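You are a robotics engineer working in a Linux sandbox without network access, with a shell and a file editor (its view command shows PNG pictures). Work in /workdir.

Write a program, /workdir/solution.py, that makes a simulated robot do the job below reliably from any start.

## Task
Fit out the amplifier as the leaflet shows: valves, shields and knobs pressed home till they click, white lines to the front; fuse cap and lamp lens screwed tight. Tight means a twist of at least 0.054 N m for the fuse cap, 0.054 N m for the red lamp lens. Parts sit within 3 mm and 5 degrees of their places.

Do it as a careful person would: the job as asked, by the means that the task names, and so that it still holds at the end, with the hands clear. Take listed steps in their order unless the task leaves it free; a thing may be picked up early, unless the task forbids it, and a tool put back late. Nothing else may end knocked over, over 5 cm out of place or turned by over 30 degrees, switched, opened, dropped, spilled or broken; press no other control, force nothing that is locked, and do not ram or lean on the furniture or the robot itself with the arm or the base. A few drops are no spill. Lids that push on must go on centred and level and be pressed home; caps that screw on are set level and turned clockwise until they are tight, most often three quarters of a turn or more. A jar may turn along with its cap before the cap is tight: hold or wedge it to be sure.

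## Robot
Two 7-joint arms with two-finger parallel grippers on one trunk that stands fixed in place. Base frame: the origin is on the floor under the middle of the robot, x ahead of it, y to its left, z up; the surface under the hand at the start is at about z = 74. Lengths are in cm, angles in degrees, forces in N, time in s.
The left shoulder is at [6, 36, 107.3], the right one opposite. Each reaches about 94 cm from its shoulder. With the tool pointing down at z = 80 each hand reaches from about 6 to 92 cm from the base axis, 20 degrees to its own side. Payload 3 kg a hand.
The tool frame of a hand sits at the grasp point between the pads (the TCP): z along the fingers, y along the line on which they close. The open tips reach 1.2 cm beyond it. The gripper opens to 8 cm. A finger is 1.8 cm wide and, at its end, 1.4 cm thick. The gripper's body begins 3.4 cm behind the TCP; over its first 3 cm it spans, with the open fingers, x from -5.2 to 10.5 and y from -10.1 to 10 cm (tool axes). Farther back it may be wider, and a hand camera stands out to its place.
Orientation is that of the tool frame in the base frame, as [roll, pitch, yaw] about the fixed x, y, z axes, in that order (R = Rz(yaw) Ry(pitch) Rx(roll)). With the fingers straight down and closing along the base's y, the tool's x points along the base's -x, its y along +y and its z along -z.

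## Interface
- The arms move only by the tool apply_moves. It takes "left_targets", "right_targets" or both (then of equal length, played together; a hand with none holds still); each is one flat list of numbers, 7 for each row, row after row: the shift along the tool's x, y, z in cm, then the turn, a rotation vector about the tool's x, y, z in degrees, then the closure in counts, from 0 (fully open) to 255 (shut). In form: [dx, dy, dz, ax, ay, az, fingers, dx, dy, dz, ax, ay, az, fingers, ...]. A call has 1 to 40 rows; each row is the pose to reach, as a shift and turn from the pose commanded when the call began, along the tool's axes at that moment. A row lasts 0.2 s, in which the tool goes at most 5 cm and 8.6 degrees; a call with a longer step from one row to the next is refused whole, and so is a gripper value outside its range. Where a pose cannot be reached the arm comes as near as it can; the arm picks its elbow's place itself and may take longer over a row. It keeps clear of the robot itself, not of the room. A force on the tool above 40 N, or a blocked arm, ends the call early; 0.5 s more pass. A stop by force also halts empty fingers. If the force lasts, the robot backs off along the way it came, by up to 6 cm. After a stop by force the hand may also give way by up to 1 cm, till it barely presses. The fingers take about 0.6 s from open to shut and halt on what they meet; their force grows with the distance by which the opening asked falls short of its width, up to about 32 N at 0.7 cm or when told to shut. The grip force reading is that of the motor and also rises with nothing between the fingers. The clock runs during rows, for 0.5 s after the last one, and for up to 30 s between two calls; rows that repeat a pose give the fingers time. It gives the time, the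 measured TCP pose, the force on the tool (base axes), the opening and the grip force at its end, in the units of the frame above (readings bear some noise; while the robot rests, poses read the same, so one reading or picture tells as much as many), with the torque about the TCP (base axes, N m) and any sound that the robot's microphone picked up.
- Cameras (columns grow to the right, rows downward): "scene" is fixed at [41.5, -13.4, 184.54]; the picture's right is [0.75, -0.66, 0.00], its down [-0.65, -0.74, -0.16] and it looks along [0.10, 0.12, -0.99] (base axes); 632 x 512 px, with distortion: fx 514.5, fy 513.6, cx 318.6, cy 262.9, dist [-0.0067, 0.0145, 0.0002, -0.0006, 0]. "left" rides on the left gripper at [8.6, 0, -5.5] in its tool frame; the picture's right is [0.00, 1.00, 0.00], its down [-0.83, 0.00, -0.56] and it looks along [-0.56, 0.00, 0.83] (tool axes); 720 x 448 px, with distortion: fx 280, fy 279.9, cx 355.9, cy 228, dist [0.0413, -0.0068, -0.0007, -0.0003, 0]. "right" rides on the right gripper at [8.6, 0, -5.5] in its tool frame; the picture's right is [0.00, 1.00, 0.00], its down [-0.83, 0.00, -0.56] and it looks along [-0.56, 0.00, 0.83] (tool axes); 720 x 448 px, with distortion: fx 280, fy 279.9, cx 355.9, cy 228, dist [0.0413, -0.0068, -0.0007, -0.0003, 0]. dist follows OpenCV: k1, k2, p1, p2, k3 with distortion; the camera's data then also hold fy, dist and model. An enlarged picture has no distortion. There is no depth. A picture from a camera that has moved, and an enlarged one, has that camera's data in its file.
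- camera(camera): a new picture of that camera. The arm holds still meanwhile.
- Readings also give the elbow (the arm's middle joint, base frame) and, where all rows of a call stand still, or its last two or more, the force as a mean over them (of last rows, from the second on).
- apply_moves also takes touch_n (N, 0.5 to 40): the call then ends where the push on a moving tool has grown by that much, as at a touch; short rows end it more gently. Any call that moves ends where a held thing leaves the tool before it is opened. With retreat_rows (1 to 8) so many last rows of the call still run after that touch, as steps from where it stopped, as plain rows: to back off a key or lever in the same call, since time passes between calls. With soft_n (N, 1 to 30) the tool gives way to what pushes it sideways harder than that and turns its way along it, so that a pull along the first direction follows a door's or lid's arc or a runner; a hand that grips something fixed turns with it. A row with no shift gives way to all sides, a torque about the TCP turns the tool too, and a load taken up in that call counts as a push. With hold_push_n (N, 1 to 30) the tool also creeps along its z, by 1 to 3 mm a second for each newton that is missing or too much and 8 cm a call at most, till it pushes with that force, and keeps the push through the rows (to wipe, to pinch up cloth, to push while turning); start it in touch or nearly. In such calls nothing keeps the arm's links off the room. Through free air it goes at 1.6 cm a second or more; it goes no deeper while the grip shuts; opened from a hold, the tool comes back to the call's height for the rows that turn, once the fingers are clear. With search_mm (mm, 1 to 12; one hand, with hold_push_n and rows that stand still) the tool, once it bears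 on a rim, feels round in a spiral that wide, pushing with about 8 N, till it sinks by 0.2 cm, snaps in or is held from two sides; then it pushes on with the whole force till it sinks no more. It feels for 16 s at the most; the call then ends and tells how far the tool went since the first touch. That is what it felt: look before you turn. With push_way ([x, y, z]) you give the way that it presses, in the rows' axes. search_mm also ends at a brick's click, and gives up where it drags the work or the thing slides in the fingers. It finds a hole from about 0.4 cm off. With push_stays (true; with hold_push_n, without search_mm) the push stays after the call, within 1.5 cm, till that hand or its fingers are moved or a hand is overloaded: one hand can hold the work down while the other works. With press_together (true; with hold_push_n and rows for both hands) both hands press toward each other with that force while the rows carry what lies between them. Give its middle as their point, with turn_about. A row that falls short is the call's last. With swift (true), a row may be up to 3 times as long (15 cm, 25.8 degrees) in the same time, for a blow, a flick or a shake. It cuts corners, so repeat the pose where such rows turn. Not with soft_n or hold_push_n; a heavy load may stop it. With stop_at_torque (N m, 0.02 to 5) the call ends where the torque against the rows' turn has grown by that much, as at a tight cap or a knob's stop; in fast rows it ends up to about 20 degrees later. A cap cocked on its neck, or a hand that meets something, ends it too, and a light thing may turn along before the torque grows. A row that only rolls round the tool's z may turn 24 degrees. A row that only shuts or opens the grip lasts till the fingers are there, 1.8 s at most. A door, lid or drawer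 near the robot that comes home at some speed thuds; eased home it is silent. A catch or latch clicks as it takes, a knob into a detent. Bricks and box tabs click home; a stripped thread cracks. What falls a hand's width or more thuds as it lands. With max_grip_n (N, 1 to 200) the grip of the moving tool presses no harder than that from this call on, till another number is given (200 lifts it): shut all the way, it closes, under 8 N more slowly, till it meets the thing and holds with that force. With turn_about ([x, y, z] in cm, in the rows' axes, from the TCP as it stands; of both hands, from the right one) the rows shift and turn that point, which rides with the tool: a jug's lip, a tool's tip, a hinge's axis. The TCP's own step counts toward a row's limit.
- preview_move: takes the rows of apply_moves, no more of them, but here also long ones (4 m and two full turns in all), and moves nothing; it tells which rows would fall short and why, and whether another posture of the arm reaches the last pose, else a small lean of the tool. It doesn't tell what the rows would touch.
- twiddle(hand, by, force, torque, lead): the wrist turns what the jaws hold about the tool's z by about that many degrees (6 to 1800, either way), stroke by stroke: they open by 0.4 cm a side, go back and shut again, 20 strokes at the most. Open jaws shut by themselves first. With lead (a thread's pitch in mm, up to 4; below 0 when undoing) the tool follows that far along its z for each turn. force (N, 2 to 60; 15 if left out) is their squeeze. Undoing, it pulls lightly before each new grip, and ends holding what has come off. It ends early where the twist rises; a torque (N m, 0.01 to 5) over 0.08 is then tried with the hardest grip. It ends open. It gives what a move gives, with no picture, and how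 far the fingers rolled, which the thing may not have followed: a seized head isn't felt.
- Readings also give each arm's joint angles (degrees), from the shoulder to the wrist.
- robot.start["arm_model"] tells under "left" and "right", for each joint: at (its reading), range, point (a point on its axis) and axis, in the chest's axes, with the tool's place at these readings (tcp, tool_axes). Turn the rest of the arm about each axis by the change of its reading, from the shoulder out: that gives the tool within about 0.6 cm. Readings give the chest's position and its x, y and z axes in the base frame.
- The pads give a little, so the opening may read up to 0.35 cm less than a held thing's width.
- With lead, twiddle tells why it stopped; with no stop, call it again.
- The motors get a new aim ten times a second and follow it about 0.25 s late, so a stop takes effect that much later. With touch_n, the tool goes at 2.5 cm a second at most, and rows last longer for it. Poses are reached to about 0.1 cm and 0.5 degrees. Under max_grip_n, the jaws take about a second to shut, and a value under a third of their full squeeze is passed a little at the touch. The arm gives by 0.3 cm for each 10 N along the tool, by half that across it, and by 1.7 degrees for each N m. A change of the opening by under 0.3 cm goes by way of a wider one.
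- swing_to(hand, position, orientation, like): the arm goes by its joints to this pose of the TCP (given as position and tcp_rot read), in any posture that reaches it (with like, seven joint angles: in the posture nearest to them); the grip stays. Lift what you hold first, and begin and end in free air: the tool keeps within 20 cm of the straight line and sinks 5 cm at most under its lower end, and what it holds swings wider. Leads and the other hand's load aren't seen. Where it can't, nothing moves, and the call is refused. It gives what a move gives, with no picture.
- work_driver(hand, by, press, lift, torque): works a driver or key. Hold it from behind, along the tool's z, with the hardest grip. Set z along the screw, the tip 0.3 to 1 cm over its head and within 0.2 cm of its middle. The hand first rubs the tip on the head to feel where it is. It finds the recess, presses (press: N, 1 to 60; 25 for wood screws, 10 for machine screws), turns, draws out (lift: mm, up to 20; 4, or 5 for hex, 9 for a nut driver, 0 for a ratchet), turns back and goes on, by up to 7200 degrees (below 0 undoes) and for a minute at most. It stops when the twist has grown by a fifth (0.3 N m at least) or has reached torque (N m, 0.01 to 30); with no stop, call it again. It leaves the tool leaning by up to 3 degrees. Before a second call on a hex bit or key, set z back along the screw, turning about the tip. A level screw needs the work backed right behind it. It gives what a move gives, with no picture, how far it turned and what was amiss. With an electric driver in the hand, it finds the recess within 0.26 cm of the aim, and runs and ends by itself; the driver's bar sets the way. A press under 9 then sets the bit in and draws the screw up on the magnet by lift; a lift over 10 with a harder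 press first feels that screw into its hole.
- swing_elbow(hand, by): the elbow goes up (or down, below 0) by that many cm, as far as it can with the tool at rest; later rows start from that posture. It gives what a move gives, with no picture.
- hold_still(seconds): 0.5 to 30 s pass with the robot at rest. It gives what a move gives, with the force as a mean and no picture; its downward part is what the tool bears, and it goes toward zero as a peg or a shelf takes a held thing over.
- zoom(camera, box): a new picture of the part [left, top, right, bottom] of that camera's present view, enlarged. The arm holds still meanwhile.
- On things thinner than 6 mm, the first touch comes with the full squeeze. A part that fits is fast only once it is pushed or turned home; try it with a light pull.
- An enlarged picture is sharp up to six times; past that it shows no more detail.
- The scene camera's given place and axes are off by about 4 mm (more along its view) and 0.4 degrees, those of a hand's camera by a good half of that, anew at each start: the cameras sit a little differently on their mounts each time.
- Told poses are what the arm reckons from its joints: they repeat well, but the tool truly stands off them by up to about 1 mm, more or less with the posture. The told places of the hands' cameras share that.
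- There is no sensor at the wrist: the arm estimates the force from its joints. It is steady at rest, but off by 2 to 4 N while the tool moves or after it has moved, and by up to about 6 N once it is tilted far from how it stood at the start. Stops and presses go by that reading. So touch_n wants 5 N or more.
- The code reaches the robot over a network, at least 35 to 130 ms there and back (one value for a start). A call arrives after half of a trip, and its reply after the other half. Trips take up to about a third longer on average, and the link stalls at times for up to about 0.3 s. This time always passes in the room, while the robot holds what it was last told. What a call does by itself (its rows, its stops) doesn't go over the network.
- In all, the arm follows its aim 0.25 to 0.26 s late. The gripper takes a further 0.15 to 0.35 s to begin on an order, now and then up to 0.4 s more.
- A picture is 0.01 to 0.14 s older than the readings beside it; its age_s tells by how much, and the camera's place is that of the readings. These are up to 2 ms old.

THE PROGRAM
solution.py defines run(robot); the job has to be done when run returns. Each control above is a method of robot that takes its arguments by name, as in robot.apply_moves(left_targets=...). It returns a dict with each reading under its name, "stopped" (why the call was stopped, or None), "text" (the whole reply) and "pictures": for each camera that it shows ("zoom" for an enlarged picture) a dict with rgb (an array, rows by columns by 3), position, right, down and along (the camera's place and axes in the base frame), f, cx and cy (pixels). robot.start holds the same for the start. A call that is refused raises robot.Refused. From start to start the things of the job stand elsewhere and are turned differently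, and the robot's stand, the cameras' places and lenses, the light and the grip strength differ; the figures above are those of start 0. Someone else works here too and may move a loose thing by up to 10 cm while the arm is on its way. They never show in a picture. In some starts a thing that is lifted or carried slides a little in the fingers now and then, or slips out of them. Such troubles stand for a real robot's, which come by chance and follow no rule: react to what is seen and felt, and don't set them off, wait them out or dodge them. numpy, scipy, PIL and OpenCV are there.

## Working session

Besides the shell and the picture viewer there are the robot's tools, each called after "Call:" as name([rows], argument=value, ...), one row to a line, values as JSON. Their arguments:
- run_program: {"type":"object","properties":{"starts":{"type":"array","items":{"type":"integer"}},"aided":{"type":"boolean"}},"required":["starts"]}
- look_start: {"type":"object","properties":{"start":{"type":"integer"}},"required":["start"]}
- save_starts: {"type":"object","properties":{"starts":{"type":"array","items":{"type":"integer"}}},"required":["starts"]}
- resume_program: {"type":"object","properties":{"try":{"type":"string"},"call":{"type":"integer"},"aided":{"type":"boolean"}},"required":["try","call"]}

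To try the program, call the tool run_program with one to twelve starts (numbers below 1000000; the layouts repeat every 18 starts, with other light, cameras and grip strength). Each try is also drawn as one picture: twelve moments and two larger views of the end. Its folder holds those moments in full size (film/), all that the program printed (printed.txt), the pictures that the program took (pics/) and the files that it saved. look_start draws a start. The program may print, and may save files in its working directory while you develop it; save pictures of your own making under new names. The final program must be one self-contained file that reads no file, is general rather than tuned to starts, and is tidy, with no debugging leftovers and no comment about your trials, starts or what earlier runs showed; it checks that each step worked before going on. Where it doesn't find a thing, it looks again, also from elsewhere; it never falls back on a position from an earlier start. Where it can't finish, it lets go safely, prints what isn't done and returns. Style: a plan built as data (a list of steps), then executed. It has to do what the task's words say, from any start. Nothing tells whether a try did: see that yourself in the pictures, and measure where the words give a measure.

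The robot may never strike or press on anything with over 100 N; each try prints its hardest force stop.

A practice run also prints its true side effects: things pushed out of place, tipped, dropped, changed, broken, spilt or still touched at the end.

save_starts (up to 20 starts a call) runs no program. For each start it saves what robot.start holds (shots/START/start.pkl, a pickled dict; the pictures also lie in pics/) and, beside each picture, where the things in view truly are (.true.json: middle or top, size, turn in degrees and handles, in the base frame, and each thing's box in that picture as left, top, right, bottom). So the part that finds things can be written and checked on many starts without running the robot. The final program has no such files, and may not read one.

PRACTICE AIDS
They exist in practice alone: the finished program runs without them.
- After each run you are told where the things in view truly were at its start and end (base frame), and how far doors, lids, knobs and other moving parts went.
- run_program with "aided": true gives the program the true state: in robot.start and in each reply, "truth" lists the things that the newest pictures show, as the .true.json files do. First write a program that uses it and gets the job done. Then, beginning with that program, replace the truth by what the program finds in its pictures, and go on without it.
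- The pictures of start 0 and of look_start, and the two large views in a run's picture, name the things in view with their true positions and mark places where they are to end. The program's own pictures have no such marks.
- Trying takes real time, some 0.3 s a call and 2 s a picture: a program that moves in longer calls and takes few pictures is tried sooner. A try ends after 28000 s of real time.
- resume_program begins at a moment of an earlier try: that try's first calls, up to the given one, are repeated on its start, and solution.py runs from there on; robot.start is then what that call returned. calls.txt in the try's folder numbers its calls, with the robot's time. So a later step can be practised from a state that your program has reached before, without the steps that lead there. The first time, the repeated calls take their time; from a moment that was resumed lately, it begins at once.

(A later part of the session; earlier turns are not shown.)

```bash
cd /workdir && cat src/50_job.py src/55_job.py
```

```text
# ---------------------------------------------------------------- moving and looking about

# Hand poses (x, y, height above the table, yaw, lean) from which the whole table is seen.
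LOOKOUTS = {"right": ((44, -18, 32, 0, -30), (58, -25, 32, 0, -20), (78, -30, 32, 0, -10),
                      (80, -18, 32, 90, -10), (62, -5, 30, 0, -20)),
            "left": ((44, 18, 32, 0, -30), (55, 35, 36, 0, -15), (76, 26, 32, 0, -10),
                     (80, 20, 32, -90, -10), (64, 5, 30, 0, -20))}
# Yaws (of the right hand), leans and distances from which the sockets are seen closely.
SOCKET_GAZES = ((0, -25, 22), (-50, -10, 20), (0, 15, 17), (0, -5, 15), (60, -10, 20), (120, -5, 19), (170, 0, 18))
# Shifts of the lookouts, for looking again from elsewhere.
LOOKOUT_SHIFTS = ((0, 0, 0), (-3, 4, -3), (-2, -5, 3))


def gaze(point, yaw, lean, distance):
    """The hand pose from which the camera sees a point, clear of the fingers."""
    axes = Pose(point, yaw, lean).axes
    return Pose(point - axes @ (CAMERA + distance * about_y(-25) @ UP), yaw, lean)


class Workplace:
    """The two arms, what they know of the room, and how they move and look about in it."""

    def __init__(self, robot):
        readings = dict(robot.start)
        self.sounds = defaultdict(list)
        self.arms = [Arm(robot, side, readings, self.sounds) for side in ("right", "left")]
        self.room = Room()
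        self.held = None
        self.just_found = None
        self.first_views = {}
        self.first_parts = []

    def travel(self, arm, pose, opening=None):
        """Bring one hand to a pose, with the other one out of its way; the fingers move up in the air."""
        for other in self.arms:
            if other is not arm:
                self.park(other)
        if self.held:
            load = self.held.place.from_base(self.held.goal.shape(0.3)[::3])
            arm.move(*arm.set_out(pose, arm.gap, self.room.solids(self.held.part, off_wall=0), load))
            return
        opening = opening or arm.opening
        corners = arm.set_out(pose, max(opening, arm.gap), self.room.solids(off_wall=0))
        if opening > arm.opening:
            arm.move(corners.pop(0))
        arm.opening = opening
        arm.move(*corners)

    def park(self, arm):
        if np.linalg.norm(arm.aim.point - arm.parking.point) > 2.0:
            arm.move(*arm.set_out(arm.parking, arm.gap, self.room.solids(off_wall=0)))

    def look_from(self, arm, pose):
        self.travel(arm, pose, FULL_GAP)
        arm.rest()
        return arm.look()

    def look_about(self, arm, shift):
        """Wide views of the arm's side of the table."""
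        views = []
        for x, y, height, yaw, lean in LOOKOUTS[arm.side]:
            poses = [Pose(np.array([x + ahead, y, TABLE + height]) + shift, yaw, lean)
                     for ahead in sorted(range(-12, 13), key=abs)]
            views.append(self.look_from(arm, max(poses, key=lambda pose: min(arm.slack(pose), 0.6))))
        return views

    def vantages(self, arm, point, leans, without=None):
        """Poses all round from which an arm's camera sees a point; those in front of it come first."""
        poses, solids = [], self.room.solids(without)
        screens = [solid for solid in solids if solid.distance(point) > 0]
        for lean, yaw in product(leans, sorted(range(-180, 180, 20), key=abs)):
            for distance in (20.0, 26.0):
                pose = arm.wind(gaze(point, yaw, lean, distance))
                ray = np.linspace(point, pose.to_base(CAMERA), 30)[2:]
                if (arm.slack(pose) > 1.0 and arm.room_at([pose], FULL_GAP, solids)[0] >= AMPLE_ROOM
                        and min(solid.distance(ray).min() for solid in screens) > 0):
                    poses.append(pose)
                    break
        return poses

    def gauge(self, arm, shift):
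        """Let an arm find the amplifier and the seat of its own camera; gives its wide views."""
        room, wide, close = self.room, self.look_about(arm, shift), []
        amp = spot_amplifier(wide[-1], (68, 0))
        if amp is None:
            raise Trouble("the amplifier is not seen")
        room.amp = amp
        room.leaflet = room.leaflet or spot_leaflet(wide, amp)
        for yaw, lean, distance in SOCKET_GAZES:
            pose = gaze(amp.to_base([-2.0, 3.0 * arm.sign, DECK]), -arm.sign * yaw, lean, distance)
            pose = pose.raised(max(TABLE + 15.0 - pose.point[2], 0.0))
            if arm.slack(pose) > 1.0:
                close.append(self.look_from(arm, pose))
        arm.amp, arm.mount = calibrate(close, wide, amp, arm.mount)
        room.amp, arm.labels = arm.amp, label_marks(close[0], arm.amp)
        self.first_views[arm] = wide + close[:1]
        return wide

    def survey(self, wanted):
        """Find everything on the table; what is missed is looked for again from elsewhere."""
        for shift in LOOKOUT_SHIFTS:
            try:
                self.room = room = Room()
                views = [view for arm in self.arms for view in self.gauge(arm, shift)]
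                room.leaflet, room.wall = spot_leaflet(views, room.amp), spot_wall(views[-5:], room.amp)
                room.rack = locate_rack(views[-4:])
                if room.rack is None or room.leaflet is None:
                    raise Trouble("the rack or the leaflet is not seen")
                room.parts = racked_parts(room.rack)
                room.clutter = spot_clutter(views, room.solids())
                for kind in LOOSE_KINDS:
                    for _, foot in spot_parts(views, kind, room.solids())[:wanted.count(kind)]:
                        turn = line_turn(views, foot + UP * kind.height)[0] if kind.keyed else 0.0
                        room.parts.append(Part(kind, foot, turn))
                self.first_parts = [replace(part) for part in room.parts]
                return
            except Trouble as trouble:
                print(f"Looking again: {trouble}.")
        raise Trouble("the things of the job were not found")

    def look_again(self):
        """Take the first views anew, and note it if the amplifier or the rack has been moved."""
        room, views = self.room, []
        for arm, first in self.first_views.items():
            views += [self.look_from(arm, view.hand) for view in first]
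            amp = refit_amplifier(views[-1], arm.amp, arm.labels)
            if amp and amp.differs(arm.amp, 0.12):
                arm.amp = amp
        rack = locate_rack(views[-5:-1])
        room.shift_bases(self.arms[-1].amp, rack if rack and rack.differs(room.rack, 0.5) else room.rack)
        return views

    def suspects(self, kind, views, shift):
        """Poses at which a part that has strayed may be, with how much speaks for each, best first."""
        room = self.room
        explained = [part.shape(0.4) for some, others in ((self.first_parts, room.parts), (room.parts, self.first_parts))
                     for part in some if not part.among(others, 0.4)]
        places = spot_changes(chain(*self.first_views.values()), views, kind, room, explained)
        if kind in LOOSE_KINDS:
            if any(shift):
                views = views + [view for arm in reversed(self.arms) for view in self.look_about(arm, shift)]
            places += spot_parts(views, kind, room.solids())
        tried = []
        for score, point in sorted(places, key=lambda pair: -pair[0]):
            if all(math.dist(point[:2], other[:2]) > 1.5 for other in tried):
                tried.append(point)
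                yield min(score, 1.0), Part(kind, point).resting(room.floor(point))

    def examine(self, guess):
        """Look at a guessed part from several sides; gives a score and the part that is seen there."""
        room, kind, leans = self.room, guess.kind, (10, 0, 25, -15, -25)
        point = guess.moved(0, 0, 90 - guess.tilt).resting(max(guess.shape()[:, 2].min(), room.floor(guess.middle))).middle
        arm, poses = max(((arm, self.vantages(arm, point, leans)) for arm in self.arms), key=lambda pair: len(pair[1]))
        chosen = []
        for pose in poses:
            if all(math.dist(pose.to_base(CAMERA), other.to_base(CAMERA)) > 13 for other in chosen):
                chosen.append(pose)
        views = []
        room.clutter.append(guess.solid)
        try:
            for pose in sorted(chosen[:4], key=lambda pose: pose.yaw):
                self.travel(arm, pose, FULL_GAP)
                arm.rest()
                views.append(arm.look_at(point, 0.6 * kind.height + 2.5))
        finally:
            room.clutter.pop()
        score, part = find_part(views, guess, room) if views else (0.0, None)
        if part is None:
            return 0.0, None
        if kind is FUSE and part.tilt > 150:
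            part = part.reversed()
        if abs(part.shape()[:, 2].min() - room.floor(part.middle)) < 0.5:
            part = part.resting(room.floor(part.middle))
        if part.upright:
            part.turn = line_turn(views, part.top)[0] if kind is KNOB else guess.turn
        return score, part

    def search(self, suspects):
        """Examine the likeliest suspects, and note the part that is found."""
        found = []
        for suspicion, guess in islice(suspects, 10):
            score, part = self.examine(guess)
            found.append((score + 0.3 * suspicion, part))
            if found[-1][0] > 0.97:
                break
        score, part = best_of(found)
        if score < 0.75:
            raise Trouble("the part is not found again")
        self.room.parts.append(part)
        self.just_found = part

    def sight_part(self, arm, part):
        """Note an upright part's place as the hand above it sees it; tells whether it is seen there."""
        kind = part.kind
        if kind not in LOOSE_KINDS:
            score, seen = match([arm.look_at(part.middle, kind.height / 2 + 1.0)], part, self.room, 0.8)
            if score > 0.75 and math.dist(seen.foot, part.foot) > 0.35:
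                part.take_pose(seen)
            return score > 0.35
        frame = fit_part(arm.look_at(part.top, 3.5), kind, part.foot)
        if frame and part.foot[2] < TABLE + 0.5:
            part.foot, part.turn = frame.origin, part.turn + wrap(frame.yaw - part.turn) * kind.keyed
        return frame is not None

    def sight_turn(self, arm, part):
        """The turn of the white line of a part in its place; None if the line is on its far side."""
        point = part.top if part.kind is KNOB else part.foot + UP * 3.0
        poses = self.vantages(arm, point, (-5, -15) if part.kind is KNOB else (25, 15, 5), part)
        if not poses:
            raise Trouble("its white line can't be looked at")
        self.travel(arm, min(poses, key=lambda pose: max(abs(wrap(pose.yaw)), 20)), FULL_GAP)
        arm.rest()
        view = arm.look_at(point, 3.0)
        if part.kind is not KNOB:
            return strip_turn(view, part)
        frame = fit_part(view, KNOB, part.foot, 0.5)
        if frame is None:
            raise Trouble("it is not seen in its place")
        return frame.yaw


# ---------------------------------------------------------------- carrying parts

MOST_CARRIES = 16


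class Job(Workplace):
    """The handling that all steps share."""

    def __init__(self, robot):
        super().__init__(robot)
        self.parts_of = {}      # for each step that has been done, its part

    def onward(self, step, part):
        """The best carry that brings a part to its place or nearer to upright, or None."""
        room = self.room
        if part.upright:
            turning = step.fasten is screw_tight
            return best_carry(plain_carry(arm, part, step.goal(arm), room, turning) for arm in self.arms)
        if part.lying and part.kind not in LOOSE_KINDS:
            level = abs(part.tilt - 91) < 6
            return best_carry(tipping_carry(arm, part, step.goal(arm), room) for arm in self.arms if level)
        goals = resting_places(room, part, (0, 15) if part.lying else (90, 105))[:6]
        return best_carry(tipping_carry(arm, part, goal, room) for goal, arm in product(goals, self.arms))

    def asides(self, part, handy):
        """Carries that move a part, as it stands or lies, to a free spot that passes a test."""
        room, kind = self.room, part.kind
        openings = np.linspace(open_gap(kind), FULL_GAP, 3 if part.lying else 2 if kind in LOOSE_KINDS else 1)
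        ways = [partial(awkward_carry, opening=opening) for opening in openings]
        if part.upright:
            ways[0] = partial(plain_carry, goal=replace(part))
        lifts = []
        for way in ways:
            lifts += [way(arm, part, room=room) for arm in self.arms]
            if max(lift.merit for lift in lifts) > 0.3:
                break
        goals = resting_places(room, part, [90], YAWS[::9]) if part.lying else resting_places(room, part, [part.tilt])
        for lift, goal in product(sorted(lifts, key=lambda lift: -lift.merit), goals):
            if lift.merit > 0:
                carry = redirected(lift, goal, room, [0] if part.lying else YAWS)
                if carry.merit > 0 and handy(carry.goal):
                    yield carry

    def options(self, step, parts):
        """Carries toward a step: straight on, else by way of a free spot, else clearing the way."""
        def handy(goal):
            carry = self.onward(step, goal)
            return carry and carry.merit > 1.0

        yield best_carry(self.onward(step, part) for part in parts)
        for part in parts:
            yield from self.asides(part, handy)
        point = parts[0].middle
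        near = [other for other in self.room.loose() if other is not parts[0] and other.solid.distance(point) < 11]
        for other in sorted(near, key=lambda other: other.solid.distance(point + 6 * UP)):
            yield from self.asides(other, lambda goal: math.dist(goal.middle, point) > 15)

    def choose(self, step):
        """The next carry toward a step; a part that lies loose on the amplifier goes first."""
        parts = [part for part in self.room.loose() if part.kind is step.kind]
        if not parts:
            raise Trouble("none is seen")
        parts = [part for part in parts if self.room.floor(part.middle) > TABLE + DECK - 1] or parts
        carry = next(filter(None, self.options(step, parts)), None)
        if carry is None:
            raise Trouble("none can be reached")
        return carry

    def take_hold(self, carry, pose):
        """Bring the open fingers to a pose about a part and close them on it."""
        arm, kind = carry.arm, carry.part.kind
        if arm.glide(pose, pace=0.6, touch_n=12.0)["stopped"]:
            raise Trouble("the hand met something on its way down")
        arm.settle(pose)
        arm.narrow(open_gap(kind))
        arm.set_fingers(0.0, kind.squeeze)
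        self.held = replace(carry, pick=pose)
        if not arm.holds(kind):
            raise Trouble("the fingers did not close on it")

    def fetch(self, carry):
        """Go to a part and take hold of it; False if, seen closely, it wants another grasp."""
        arm, part, pick = carry.arm, carry.part, carry.pick
        above, just_found, self.just_found = clear_height(pick, part), self.just_found, None
        if part.upright:
            poses = [replace(pick, lean=pick.lean - 5 * k).raised(above + k)
                     for k in range(max(round(pick.lean / 5), 0), -1, -1)]
            self.travel(arm, max(poses, key=lambda pose: min(arm.slack(pose), 0.6)), carry.opening)
            arm.rest()
            before = replace(part)
            if not self.sight_part(arm, part) and part is not just_found:
                raise Trouble("it is not where it was seen")
            pick = pick.turned(before.foot, part.turn - before.turn).shifted(part.foot - before.foot)
            planned, left = arm.room_at([carry.pick, pick], carry.opening, self.room.solids(part))
            if left < min(planned - 0.2, 0.3) or arm.slack(pick) < 0:
                return False
        else:
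            self.travel(arm, pick.raised(above), carry.opening)
        arm.move(pick.raised(above), pick.raised(above - 1.2))
        arm.clicked = False
        self.take_hold(carry, pick)
        return True

    def lift(self):
        arm = self.held.arm
        arm.move(arm.aim.raised(3.0), pace=0.8)
        self.check_hold()

    def check_hold(self):
        if not self.held.arm.holds(self.held.part.kind):
            raise Trouble("it slipped out of the fingers")

    def release(self):
        """Let go of the held part at its goal and rise clear of it."""
        carry, arm, self.held = self.held, self.held.arm, None
        carry.part.take_pose(carry.goal)
        arm.set_fingers(max(open_gap(carry.part.kind), (arm.gap + 0.7) * (arm.opening == 0)))
        arm.resync()
        arm.move(arm.aim.raised(clear_height(carry.place, carry.goal)), pace=1.2)

    def free_hands(self):
        """Put back what is still held, or else lower it on to what lies below; then rise."""
        carry = self.held
        if carry and carry.arm.holds(carry.part.kind):
            self.held = replace(carry, place=carry.pick, goal=replace(carry.part))
            with suppress(Trouble):
                set_down(self, self.held)
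        self.held = None
        for arm in self.arms:
            arm.resync()
            if arm.opening == 0 and arm.gap > 0.3:
                arm.glide(arm.aim.raised(TABLE + 1.6 - arm.aim.point[2]), pace=0.5, touch_n=7.0)
                arm.set_fingers(arm.gap + FINGER_PLAY)
            if arm.aim.point[2] < TABLE + 19:
                arm.glide(arm.aim.raised(min(TABLE + 20 - arm.aim.point[2], 10.0)), pace=1.2)

    def recover(self, step, carry, shift):
        """Get the hands free after a mishap, and find out where things are now."""
        arrived = carry and math.dist(carry.arm.pose.point, carry.place.point) < 8
        self.free_hands()
        views = self.look_again()
        if carry:
            kind, hints = carry.part.kind, [replace(carry.goal, fitted=False)] * arrived + [carry.part]
        else:
            kind, hints = step.kind, [part for part in self.room.loose() if part.kind is step.kind][:1]
        self.room.parts = [part for part in self.room.parts if part not in hints]
        self.search(chain(((0.5, hint) for hint in hints), self.suspects(kind, views, shift)))

    def advance(self, step, carry):
        """Make one carry; tells whether that has done the step."""
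        part, fallen = carry.part, not carry.part.upright
        if not self.fetch(carry):
            return False
        if carry.goal.fitted:
            step.fasten(self, carry)
            part.fitted, self.parts_of[step] = True, part
        else:
            self.lift()
            set_down(self, carry)
            if fallen:
                self.room.parts.remove(part)
                self.search([(0.5, part.moved(0, 0, 90 * round(part.tilt / 90) - part.tilt))])
        return part.fitted

    def carry_out(self, step):
        """Do one step of the plan, in as many carries as it takes, and again if it fails."""
        shifts = list(2 * LOOKOUT_SHIFTS)
        for _ in range(MOST_CARRIES):
            carry = None
            try:
                carry = self.choose(step)
                if self.advance(step, carry):
                    return
            except Trouble as trouble:
                print(f"Trouble with the {step.kind.name}: {trouble}.")
                if not shifts:
                    break
                with suppress(Trouble):
                    self.recover(step, carry, shifts.pop(0))
        raise Trouble(f"the {step.kind.name} could not be fitted")

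    def perform(self, step):
        """Do a step; if a part is heard to come off meanwhile, fit the nearest ones anew till it has clicked again."""
        self.sounds.clear()
        self.carry_out(step)
        snaps, pops = self.sounds["snap"], self.sounds["pop"]
        uppermost = {(done.x, done.y): done for done in self.parts_of if done.fasten is press_home and pops}
        for done in sorted(uppermost.values(), key=lambda done: self.parts_of[done].solid.distance(np.array(pops)).min()):
            if done is not step and len(snaps) - len(pops) < (step.fasten is press_home):
                self.parts_of[done].fitted = False
                self.carry_out(done)

    def has_done(self, step):
        return step in self.parts_of and self.parts_of[step].fitted

    def stand_back(self):
        with suppress(Trouble):
            self.free_hands()
            for arm in self.arms:
                self.park(arm)
```

```bash
cd /workdir && cat src/60_fit.py src/90_plan.py src/40_grasp.py
```

```text
# ---------------------------------------------------------------- ways of fitting a part

# Shifts, along the pads and across them, at which a part is tried in its place.
NEAR_PROBES = ((0.16, 0), (-0.16, 0), (0, 0.14), (0, -0.14), (0.16, 0.14), (-0.16, -0.14), (0.16, -0.14), (-0.16, 0.14))
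FAR_PROBES = tuple((side * far, 0) for far in (0.33, 0.5, 0.7, 0.9) for side in (1, -1))
TURN_TOLERANCE = 3.0
THREAD_TURNS, THREAD_LENGTH = 3.0, 0.4
TIGHT_TWIST = 0.054


def hover(job, carry):
    """Bring the held part above the mouth of its place, with room for it to have slid in the fingers."""
    kind = carry.part.kind
    pose = carry.place.raised(kind.mouth - kind.home + 1.2 + 0.1 * kind.height)
    job.lift()
    job.travel(carry.arm, pose)
    carry.arm.settle(pose)


def push_down(arm, seat, force, firm_below=0.0, beyond=0.6):
    """Go down toward a pose in short steps till the part bears or is past its click; gives the height left."""
    arm.rest()
    idle, clicked, since_click = arm.force[2], arm.clicked, 0
    if arm.aim.point[2] > seat.point[2] + 2.5:
        arm.glide(arm.aim.raised(seat.point[2] + 1.8 - arm.aim.point[2]), pace=0.4, touch_n=8.0)
    for _ in range(50):
        height = arm.pose.point[2] - seat.point[2]
        since_click += arm.clicked > clicked
        if (height < -beyond or since_click > 2
                or arm.force[2] - idle > (force if height < firm_below else min(force, 9.0))
                or arm.send([arm.aim.raised(-0.15)])["stopped"]):
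            break
    return arm.pose.point[2] - seat.point[2]


def feel_in(job, carry, beyond=0.6):
    """Lower the held part into its place; where it meets a rim, feel about for the opening."""
    arm, kind = carry.arm, carry.part.kind
    hover(job, carry)
    seat, lowest = carry.place, math.inf
    for _ in range(30):
        height = push_down(arm, seat, kind.push, kind.mouth - kind.home - 0.25, beyond)
        job.check_hold()
        if arm.clicked or height < kind.entered - kind.home:
            arm.ease_off()
            return
        if height < lowest - 0.45:
            shifts = NEAR_PROBES + FAR_PROBES * bool(kind.home + height > kind.mouth - 0.4)
            probes, lowest = [seat.shifted(about_z(seat.yaw) @ (*shift, 0)) for shift in shifts], height
        if not probes:
            break
        clear, seat = max(height, lowest) + 0.25, probes.pop(0)
        arm.glide(arm.aim.raised(seat.point[2] + clear - arm.aim.point[2]), seat.raised(clear))
    raise Trouble("it does not go into its place")


def widest_stroke(job, carry):
    """The grasp from which the hand best turns a part clockwise in its place, and how far it can."""
    sweep = sweeps(grasp_ease(carry.arm, carry.goal, job.room.solids(carry.part)))
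    i, j = np.unravel_index(np.argmax(np.maximum(sweep - 20, sweep / 10) / (10 + np.abs(LEANS))), sweep.shape)
    if not sweep[i, j]:
        return carry.place, YAW_STEP
    return grasp(carry.arm, carry.goal, YAWS[i], LEANS[j]), sweep[i, j]


def set_down(job, carry):
    job.travel(carry.arm, carry.place.raised(1.3))
    carry.arm.move(carry.place.raised(0.6), pace=0.5)
    job.check_hold()
    push_down(carry.arm, carry.place, 4.5)
    job.release()


def reseat(job, carry, angle, share):
    """Take a part anew in its place, ease it up, turn it by an angle and press it down."""
    arm, kind, axis = carry.arm, carry.part.kind, carry.goal.foot
    start, sweep = widest_stroke(job, carry)
    strokes = max(math.ceil(abs(angle) / sweep), 1)
    angle /= strokes
    start = start.turned(axis, -max(angle, 0.0) - share * (sweep - abs(angle)))
    job.travel(arm, start.raised(clear_height(start, carry.goal)), open_gap(kind))
    for _ in range(strokes):
        job.take_hold(carry, start)
        arm.glide(start.raised(0.7), start.turned(axis, angle).raised(0.7), pace=0.5)
        push_down(arm, start, kind.push, firm_below=1.0, beyond=1.0)
        arm.ease_off()
        arm.set_fingers(open_gap(kind))
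    job.release()


def press_home(job, carry):
    """Press a part in till it has clicked and its white line, if it has one, faces the front."""
    arm, kind = carry.arm, carry.part.kind
    feel_in(job, carry)
    job.release()
    for share in (0.5, 0.15, 0.85, 0.5, 0.0, 1.0, 0.5, None):
        turn = job.sight_turn(arm, carry.part) if kind.keyed else arm.amp.yaw
        missing = 115.0 if turn is None else wrap(arm.amp.yaw - turn)
        if arm.clicked and abs(missing) < TURN_TOLERANCE:
            return
        if share is not None:
            reseat(job, carry, missing, share)
    raise Trouble("it does not click home with its line to the front")


def drop_in(job, carry):
    """Lower a part into its holder, let it drop home and feel that it stands there."""
    feel_in(job, carry, beyond=-0.1)
    job.release()
    pose, _ = widest_stroke(job, carry)
    job.travel(carry.arm, pose.raised(clear_height(pose, carry.goal)))
    job.take_hold(carry, pose)
    job.release()


def screw_tight(job, carry):
    """Set a part on its thread and turn it, stroke by stroke, till it stands against twice the twist asked."""
    arm, kind, axis = carry.arm, carry.part.kind, carry.goal.foot
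    if not (carry.part.among([carry.goal], 0.8) and arm.tug()):
        feel_in(job, carry)
        arm.glide(arm.aim.turned(axis, -carry.sweep))
    job.release()
    start, sweep = widest_stroke(job, carry)
    above = start.raised(clear_height(start, carry.goal))
    job.travel(arm, above, open_gap(kind))
    for turns in np.arange(carry.sweep, 720 * THREAD_TURNS, sweep) / 360:
        pose = start.raised(THREAD_LENGTH * max(1 - turns / THREAD_TURNS, 0.0))
        stroke = partial(arm.glide, pose.turned(axis, -sweep).raised(-0.05))
        # The stroke begins with open fingers, so that the joints' own friction isn't taken for a twist.
        arm.move(pose, pose.turned(axis, -2.0), pace=0.8)
        arm.set_fingers(0.0)
        if not arm.holds(kind):
            raise Trouble("it came off its thread")
        spare_turns = turns - THREAD_TURNS
        tight = spare_turns > 0.5 and all(stroke(stop_at_torque=2 * TIGHT_TWIST)["stopped"] for _ in range(2))
        stroke()
        tight = tight or spare_turns > 2.0 and arm.tug()
        arm.set_fingers(open_gap(kind))
        if tight:
            arm.move(above, pace=1.2)
            return
    raise Trouble("it does not take to its thread")


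# ---------------------------------------------------------------- the plan

@dataclass(frozen=True)
class Step:
    """A kind of part, its place on the amplifier and the way it is fitted there."""
    kind: Kind
    x: float
    y: float
    fasten: object

    def goal(self, arm):
        return Part(self.kind, arm.amp.to_base([self.x, self.y, self.kind.home]), arm.amp.yaw, fitted=True)


PLAN = [
    *(Step(PREAMP, VALVE_ROW, y, press_home) for y in PREAMP_SOCKETS),
    *(Step(SHIELD, VALVE_ROW, y, press_home) for y in PREAMP_SOCKETS),
    *(Step(POWER, VALVE_ROW, y, press_home) for y in OCTAL_SOCKETS[:2]),
    Step(RECTIFIER, VALVE_ROW, OCTAL_SOCKETS[2], press_home),
    Step(FUSE, FRONT_ROW, FUSE_HOLDER, drop_in),
    Step(CAP, FRONT_ROW, FUSE_HOLDER, screw_tight),
    Step(LENS, FRONT_ROW, PILOT_LAMP, screw_tight),
    *(Step(KNOB, FRONT_ROW, y, press_home) for y in SHAFTS),
]


def run(robot):
    job = Job(robot)
    try:
        job.survey([step.kind for step in PLAN])
        for step in PLAN:
            job.perform(step)
    except Trouble as trouble:
        print(f"Stopped: {trouble}.")
    job.stand_back()
    left_over = [step.kind.name for step in PLAN if not job.has_done(step)]
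    print("Not done: " + ", ".join(left_over) if left_over else "All parts are fitted.")


# ---------------------------------------------------------------- choosing grasps

YAW_STEP = 5.0
YAWS = np.arange(-180.0, 180.0, YAW_STEP)
LEANS = np.arange(-45.0, 46.0, 5.0)
TIPPING_LEANS = np.arange(-60.0, 61.0, 5.0)
FINGER_PLAY = 0.9


def tip_depth(lean):
    """How far the fingertips reach below the grasp point."""
    return 1.2 * math.cos(math.radians(lean)) + 0.9 * abs(math.sin(math.radians(lean)))


def grasp(arm, part, yaw, lean):
    """The pose that holds an upright part; the yaw counts from the part's turn."""
    return arm.wind(Pose(part.foot + UP * (part.kind.tips + tip_depth(lean)), part.turn + yaw, lean))


def open_gap(kind):
    return 2 * kind.radius + FINGER_PLAY


def clear_height(pose, part):
    """How far the hand rises from a grasp to be clear of the part."""
    return part.shape()[:, 2].max() + 1.7 + tip_depth(pose.lean) - pose.point[2]


def grasp_ease(arm, part, solids):
    """For each yaw and lean, how easily the arm holds an upright part."""
    poses = [grasp(arm, part, yaw, lean) for yaw, lean in product(YAWS, LEANS)]
    return arm.ease(poses, open_gap(part.kind), solids).reshape(len(YAWS), len(LEANS))


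def merit(first, second, lean):
    """How good a grasp is that has these eases at its two ends; 0 if it can't be."""
    least = np.minimum(first, second)
    worth = 1 + np.sqrt(np.maximum(least, 0)) + 0.15 * (first + second) - 0.011 * np.abs(lean)
    return np.where(least > 0, worth, 0.0)


def easiest(marks):
    """For each lean, the index of the easiest yaw; of equals, the one that faces the front."""
    return np.argmax(marks - 0.0004 * np.abs(YAWS)[:, None], 0)


def sweeps(marks):
    """For each yaw and lean, how far the hand can turn clockwise from there with room to spare."""
    free = marks > 0.25
    going, sweep = free.copy(), np.zeros(marks.shape)
    for step in range(1, 25):
        going &= np.roll(free, step, 0)
        sweep += YAW_STEP * going
    return sweep


@dataclass
class Carry:
    """One grasp of a part: the arm's poses at its two ends, and the part as it is to be left."""
    arm: Arm
    part: Part
    pick: Pose
    place: Pose
    goal: Part
    opening: float
    merit: float
    sweep: float = 0.0      # how far the hand can turn the part clockwise at its goal


def best_carry(carries):
    return best_of((carry.merit, carry) for carry in carries if carry and carry.merit > 0)[1]


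def plain_carry(arm, part, goal, room, turning=False):
    """The best way to bring an upright part to a goal."""
    kind, solids = part.kind, room.solids(part)
    here, there = grasp_ease(arm, part, solids), grasp_ease(arm, goal, solids)
    sweep = sweeps(there)
    if turning:
        there = np.minimum(there, (sweep - 25) / 40)
    first, second = [easiest(merit(here, there, LEANS))] * 2 if kind.keyed else (easiest(here), easiest(there))
    columns = np.arange(len(LEANS))
    merits = merit(here[first, columns], there[second, columns], LEANS)
    j = np.argmax(merits)
    return Carry(arm, part, grasp(arm, part, YAWS[first[j]], LEANS[j]), grasp(arm, goal, YAWS[second[j]], LEANS[j]),
                 goal, open_gap(kind), merits[j], sweep[second[j], j])


def fouls(pose, part):
    """Whether the hand's body would touch the part that its fingers hold."""
    near, kind = part.from_base(pose.to_base(HAND_BODY[:, :3])), part.kind
    return np.any((np.hypot(near[:, 0], near[:, 1]) < kind.radius + 0.6)
                  & (np.abs(near[:, 2] - kind.height / 2) < kind.height / 2 + 0.6))


def width_at(part, yaw):
    """How much room a part takes between the fingers at a yaw from its turn."""
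    kind, (along, across, _) = part.kind, np.abs(heading(yaw * part.lying))
    return min((2 * kind.radius + 2.4 * across) / (along + 1e-6), 2 * kind.radius * along + kind.height * across)


def awkward_carry(arm, part, room, opening):
    """A way to lift a part out of an awkward place; the closing fingers may rake it in and swing it square."""
    kind, solids, dice = part.kind, room.solids(part), np.random.default_rng(0)
    gaps = np.linspace(opening, 2 * kind.radius, math.ceil(opening / 2 - kind.radius))
    yaws = [yaw for yaw in range(-180, 181) if width_at(part, yaw) + 0.8 < opening]
    low, high = (0.1, max(kind.radius - 0.3, 0.1)) if part.lying else (kind.tips, kind.tips + 0.55)

    def poses(yaw, lean, roll, aside, ahead, higher):
        """The pose in which the fingers come down, and that in which they then hold the part."""
        yaw, lean, tips = yaws[round((yaw + 1) / 2 * (len(yaws) - 1))], 45 * lean, low + abs(higher) * (high - low)
        roll *= min(math.degrees((tips + 0.2 * part.upright - 0.1) / (opening / 2 + 1.45)), 14 if part.lying else 5)
        play = max((opening - width_at(part, yaw) - (1.5 if part.lying else 0.7)) / 2, 0.0)
        if part.lying:
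            square = 90 * round(yaw / 90) if abs(abs(yaw) - 90) < 28 else 180 * round(yaw / 180)
            share = 0.5 + 0.2 * ahead * math.cos(math.radians(yaw)) ** 2
            under = part.to_base(UP * kind.height * share) - UP * kind.radius
        else:
            square = yaw
            under = part.middle - UP * kind.height / 2 + 0.35 * ahead * heading(part.turn + yaw)
        held = Pose(under + UP * (tips + tip_depth(lean)), part.turn + square, lean)
        point = held.point + play * aside * heading(part.turn + yaw + 90)
        return arm.wind(Pose(point, part.turn + yaw, lean, roll)), held

    def room_for(pick, room_about):
        return -9.0 if part.lying and fouls(pick, part) else min(room_about, 0.7 * arm.slack(pick) - 0.2)

    tries = dice.uniform(-1, 1, (4000, 6))
    for spread in 0.8 ** np.arange(14):
        picks = [poses(*values)[0] for values in tries]
        marks = np.array(list(map(room_for, picks, arm.room_at(picks, gaps, solids))))
        skews = np.abs(np.sin(np.radians([pick.yaw - part.turn for pick in picks]))) * part.lying
        order = np.argsort(np.abs(tries) @ (0, 0.1, 0.05, 0.05, 0.05, 0.05) + 0.3 * skews - np.minimum(marks, 0.6))
        mark, best = marks[order[0]], tries[order[:25]]
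        if mark < -2.0:
            break
        jitter = dice.normal(size=(300, 6)) * (0.06, 0.13, 0.6, 0.3, 0.6, 0.3) * spread
        tries = np.clip(np.vstack([best, np.repeat(best, 12, 0) + jitter]), -1, 1)
    return Carry(arm, part, *poses(*best[0]), replace(part), opening, mark)


def redirected(carry, goal, room, turns):
    """A carry with the same hold on its part, ending at a goal turned by the easiest of some angles."""
    arm = carry.arm
    hold, yaw = carry.goal.from_base(carry.place.point), carry.place.yaw - carry.goal.turn
    lean = carry.place.lean + math.cos(math.radians(yaw)) * (goal.tilt - carry.goal.tilt)
    ends = [goal.moved(0, turn) for turn in turns]
    poses = [arm.wind(Pose(end.to_base(hold), end.turn + yaw, lean)) for end in ends]
    marks = arm.ease(poses, carry.opening, room.solids(carry.part))
    i = np.argmax(marks - 0.0004 * np.abs([pose.yaw for pose in poses]))
    worth = merit(min(carry.merit, 1.0), marks[i], max(abs(lean), abs(carry.pick.lean)))
    return replace(carry, place=poses[i], goal=ends[i], merit=float(worth))


def tipping_carry(arm, part, goal, room):
    """The best way to take a fallen part across its upper end and tip it to a goal by leaning the hand."""
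    kind, solids, carries = part.kind, room.solids(part), []
    upper = kind.tips + tip_depth(45.0)
    for side, lean in product((1, -1), TIPPING_LEANS):
        hold = UP * (upper if part.lying else kind.height - upper)
        last_lean = lean + side * (goal.tilt - part.tilt)
        for end, end_lean in ((part, lean), (goal, last_lean)):
            lowest = end.shape()[:, 2].min() + 0.1 + tip_depth(end_lean)
            hold = end.from_base(np.maximum(end.to_base(hold), (-np.inf, -np.inf, lowest)))
        if abs(last_lean) <= TIPPING_LEANS[-1]:
            starts = [part.moved(0, turn) for turn in ([0] if part.lying else YAWS[::6])]
            picks = [arm.wind(Pose(start.to_base(hold), start.turn + 90 - 90 * side, lean)) for start in starts]
            mark, (pick, start) = best_of(zip(arm.ease(picks, open_gap(kind), solids), zip(picks, starts)))
            if mark > 0 and not fouls(pick, start):
                carries.append(redirected(Carry(arm, part, pick, pick, start, open_gap(kind), mark), goal, room, YAWS[::3]))
    return best_carry(carries)


def free_spots(room, part):
    """Places on the table, well apart and the roomiest first, at which a part can be set down."""
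    points = room.amp.at(-8, -9, 0).to_base(grid(14, 33, 1.0)).reshape(-1, 3)
    space = np.min([solid.distance(points) - 0.8 * min(solid.frame.origin[2] - TABLE, 6.0)
                    for solid in room.solids(part)], 0)
    spots = []
    while len(spots) < 7 and space.max() > 1.5:
        spots.append(points[space.argmax()])
        space[np.linalg.norm(points - spots[-1], axis=1) < 10] = 0
    return spots


def resting_places(room, part, tilts, turns=(0,)):
    """The part at some tilts and turns on the free spots."""
    goals = [Part(part.kind, spot, room.amp.yaw).moved(0, turn, tilt).resting(spot[2])
             for spot, tilt, turn in product(free_spots(room, part), tilts, turns)]
    return [goal for goal in goals if not goal.lying
            or min(solid.distance(goal.middle - UP * goal.kind.radius) for solid in room.solids(part)) > goal.kind.height / 2 + 1]
```

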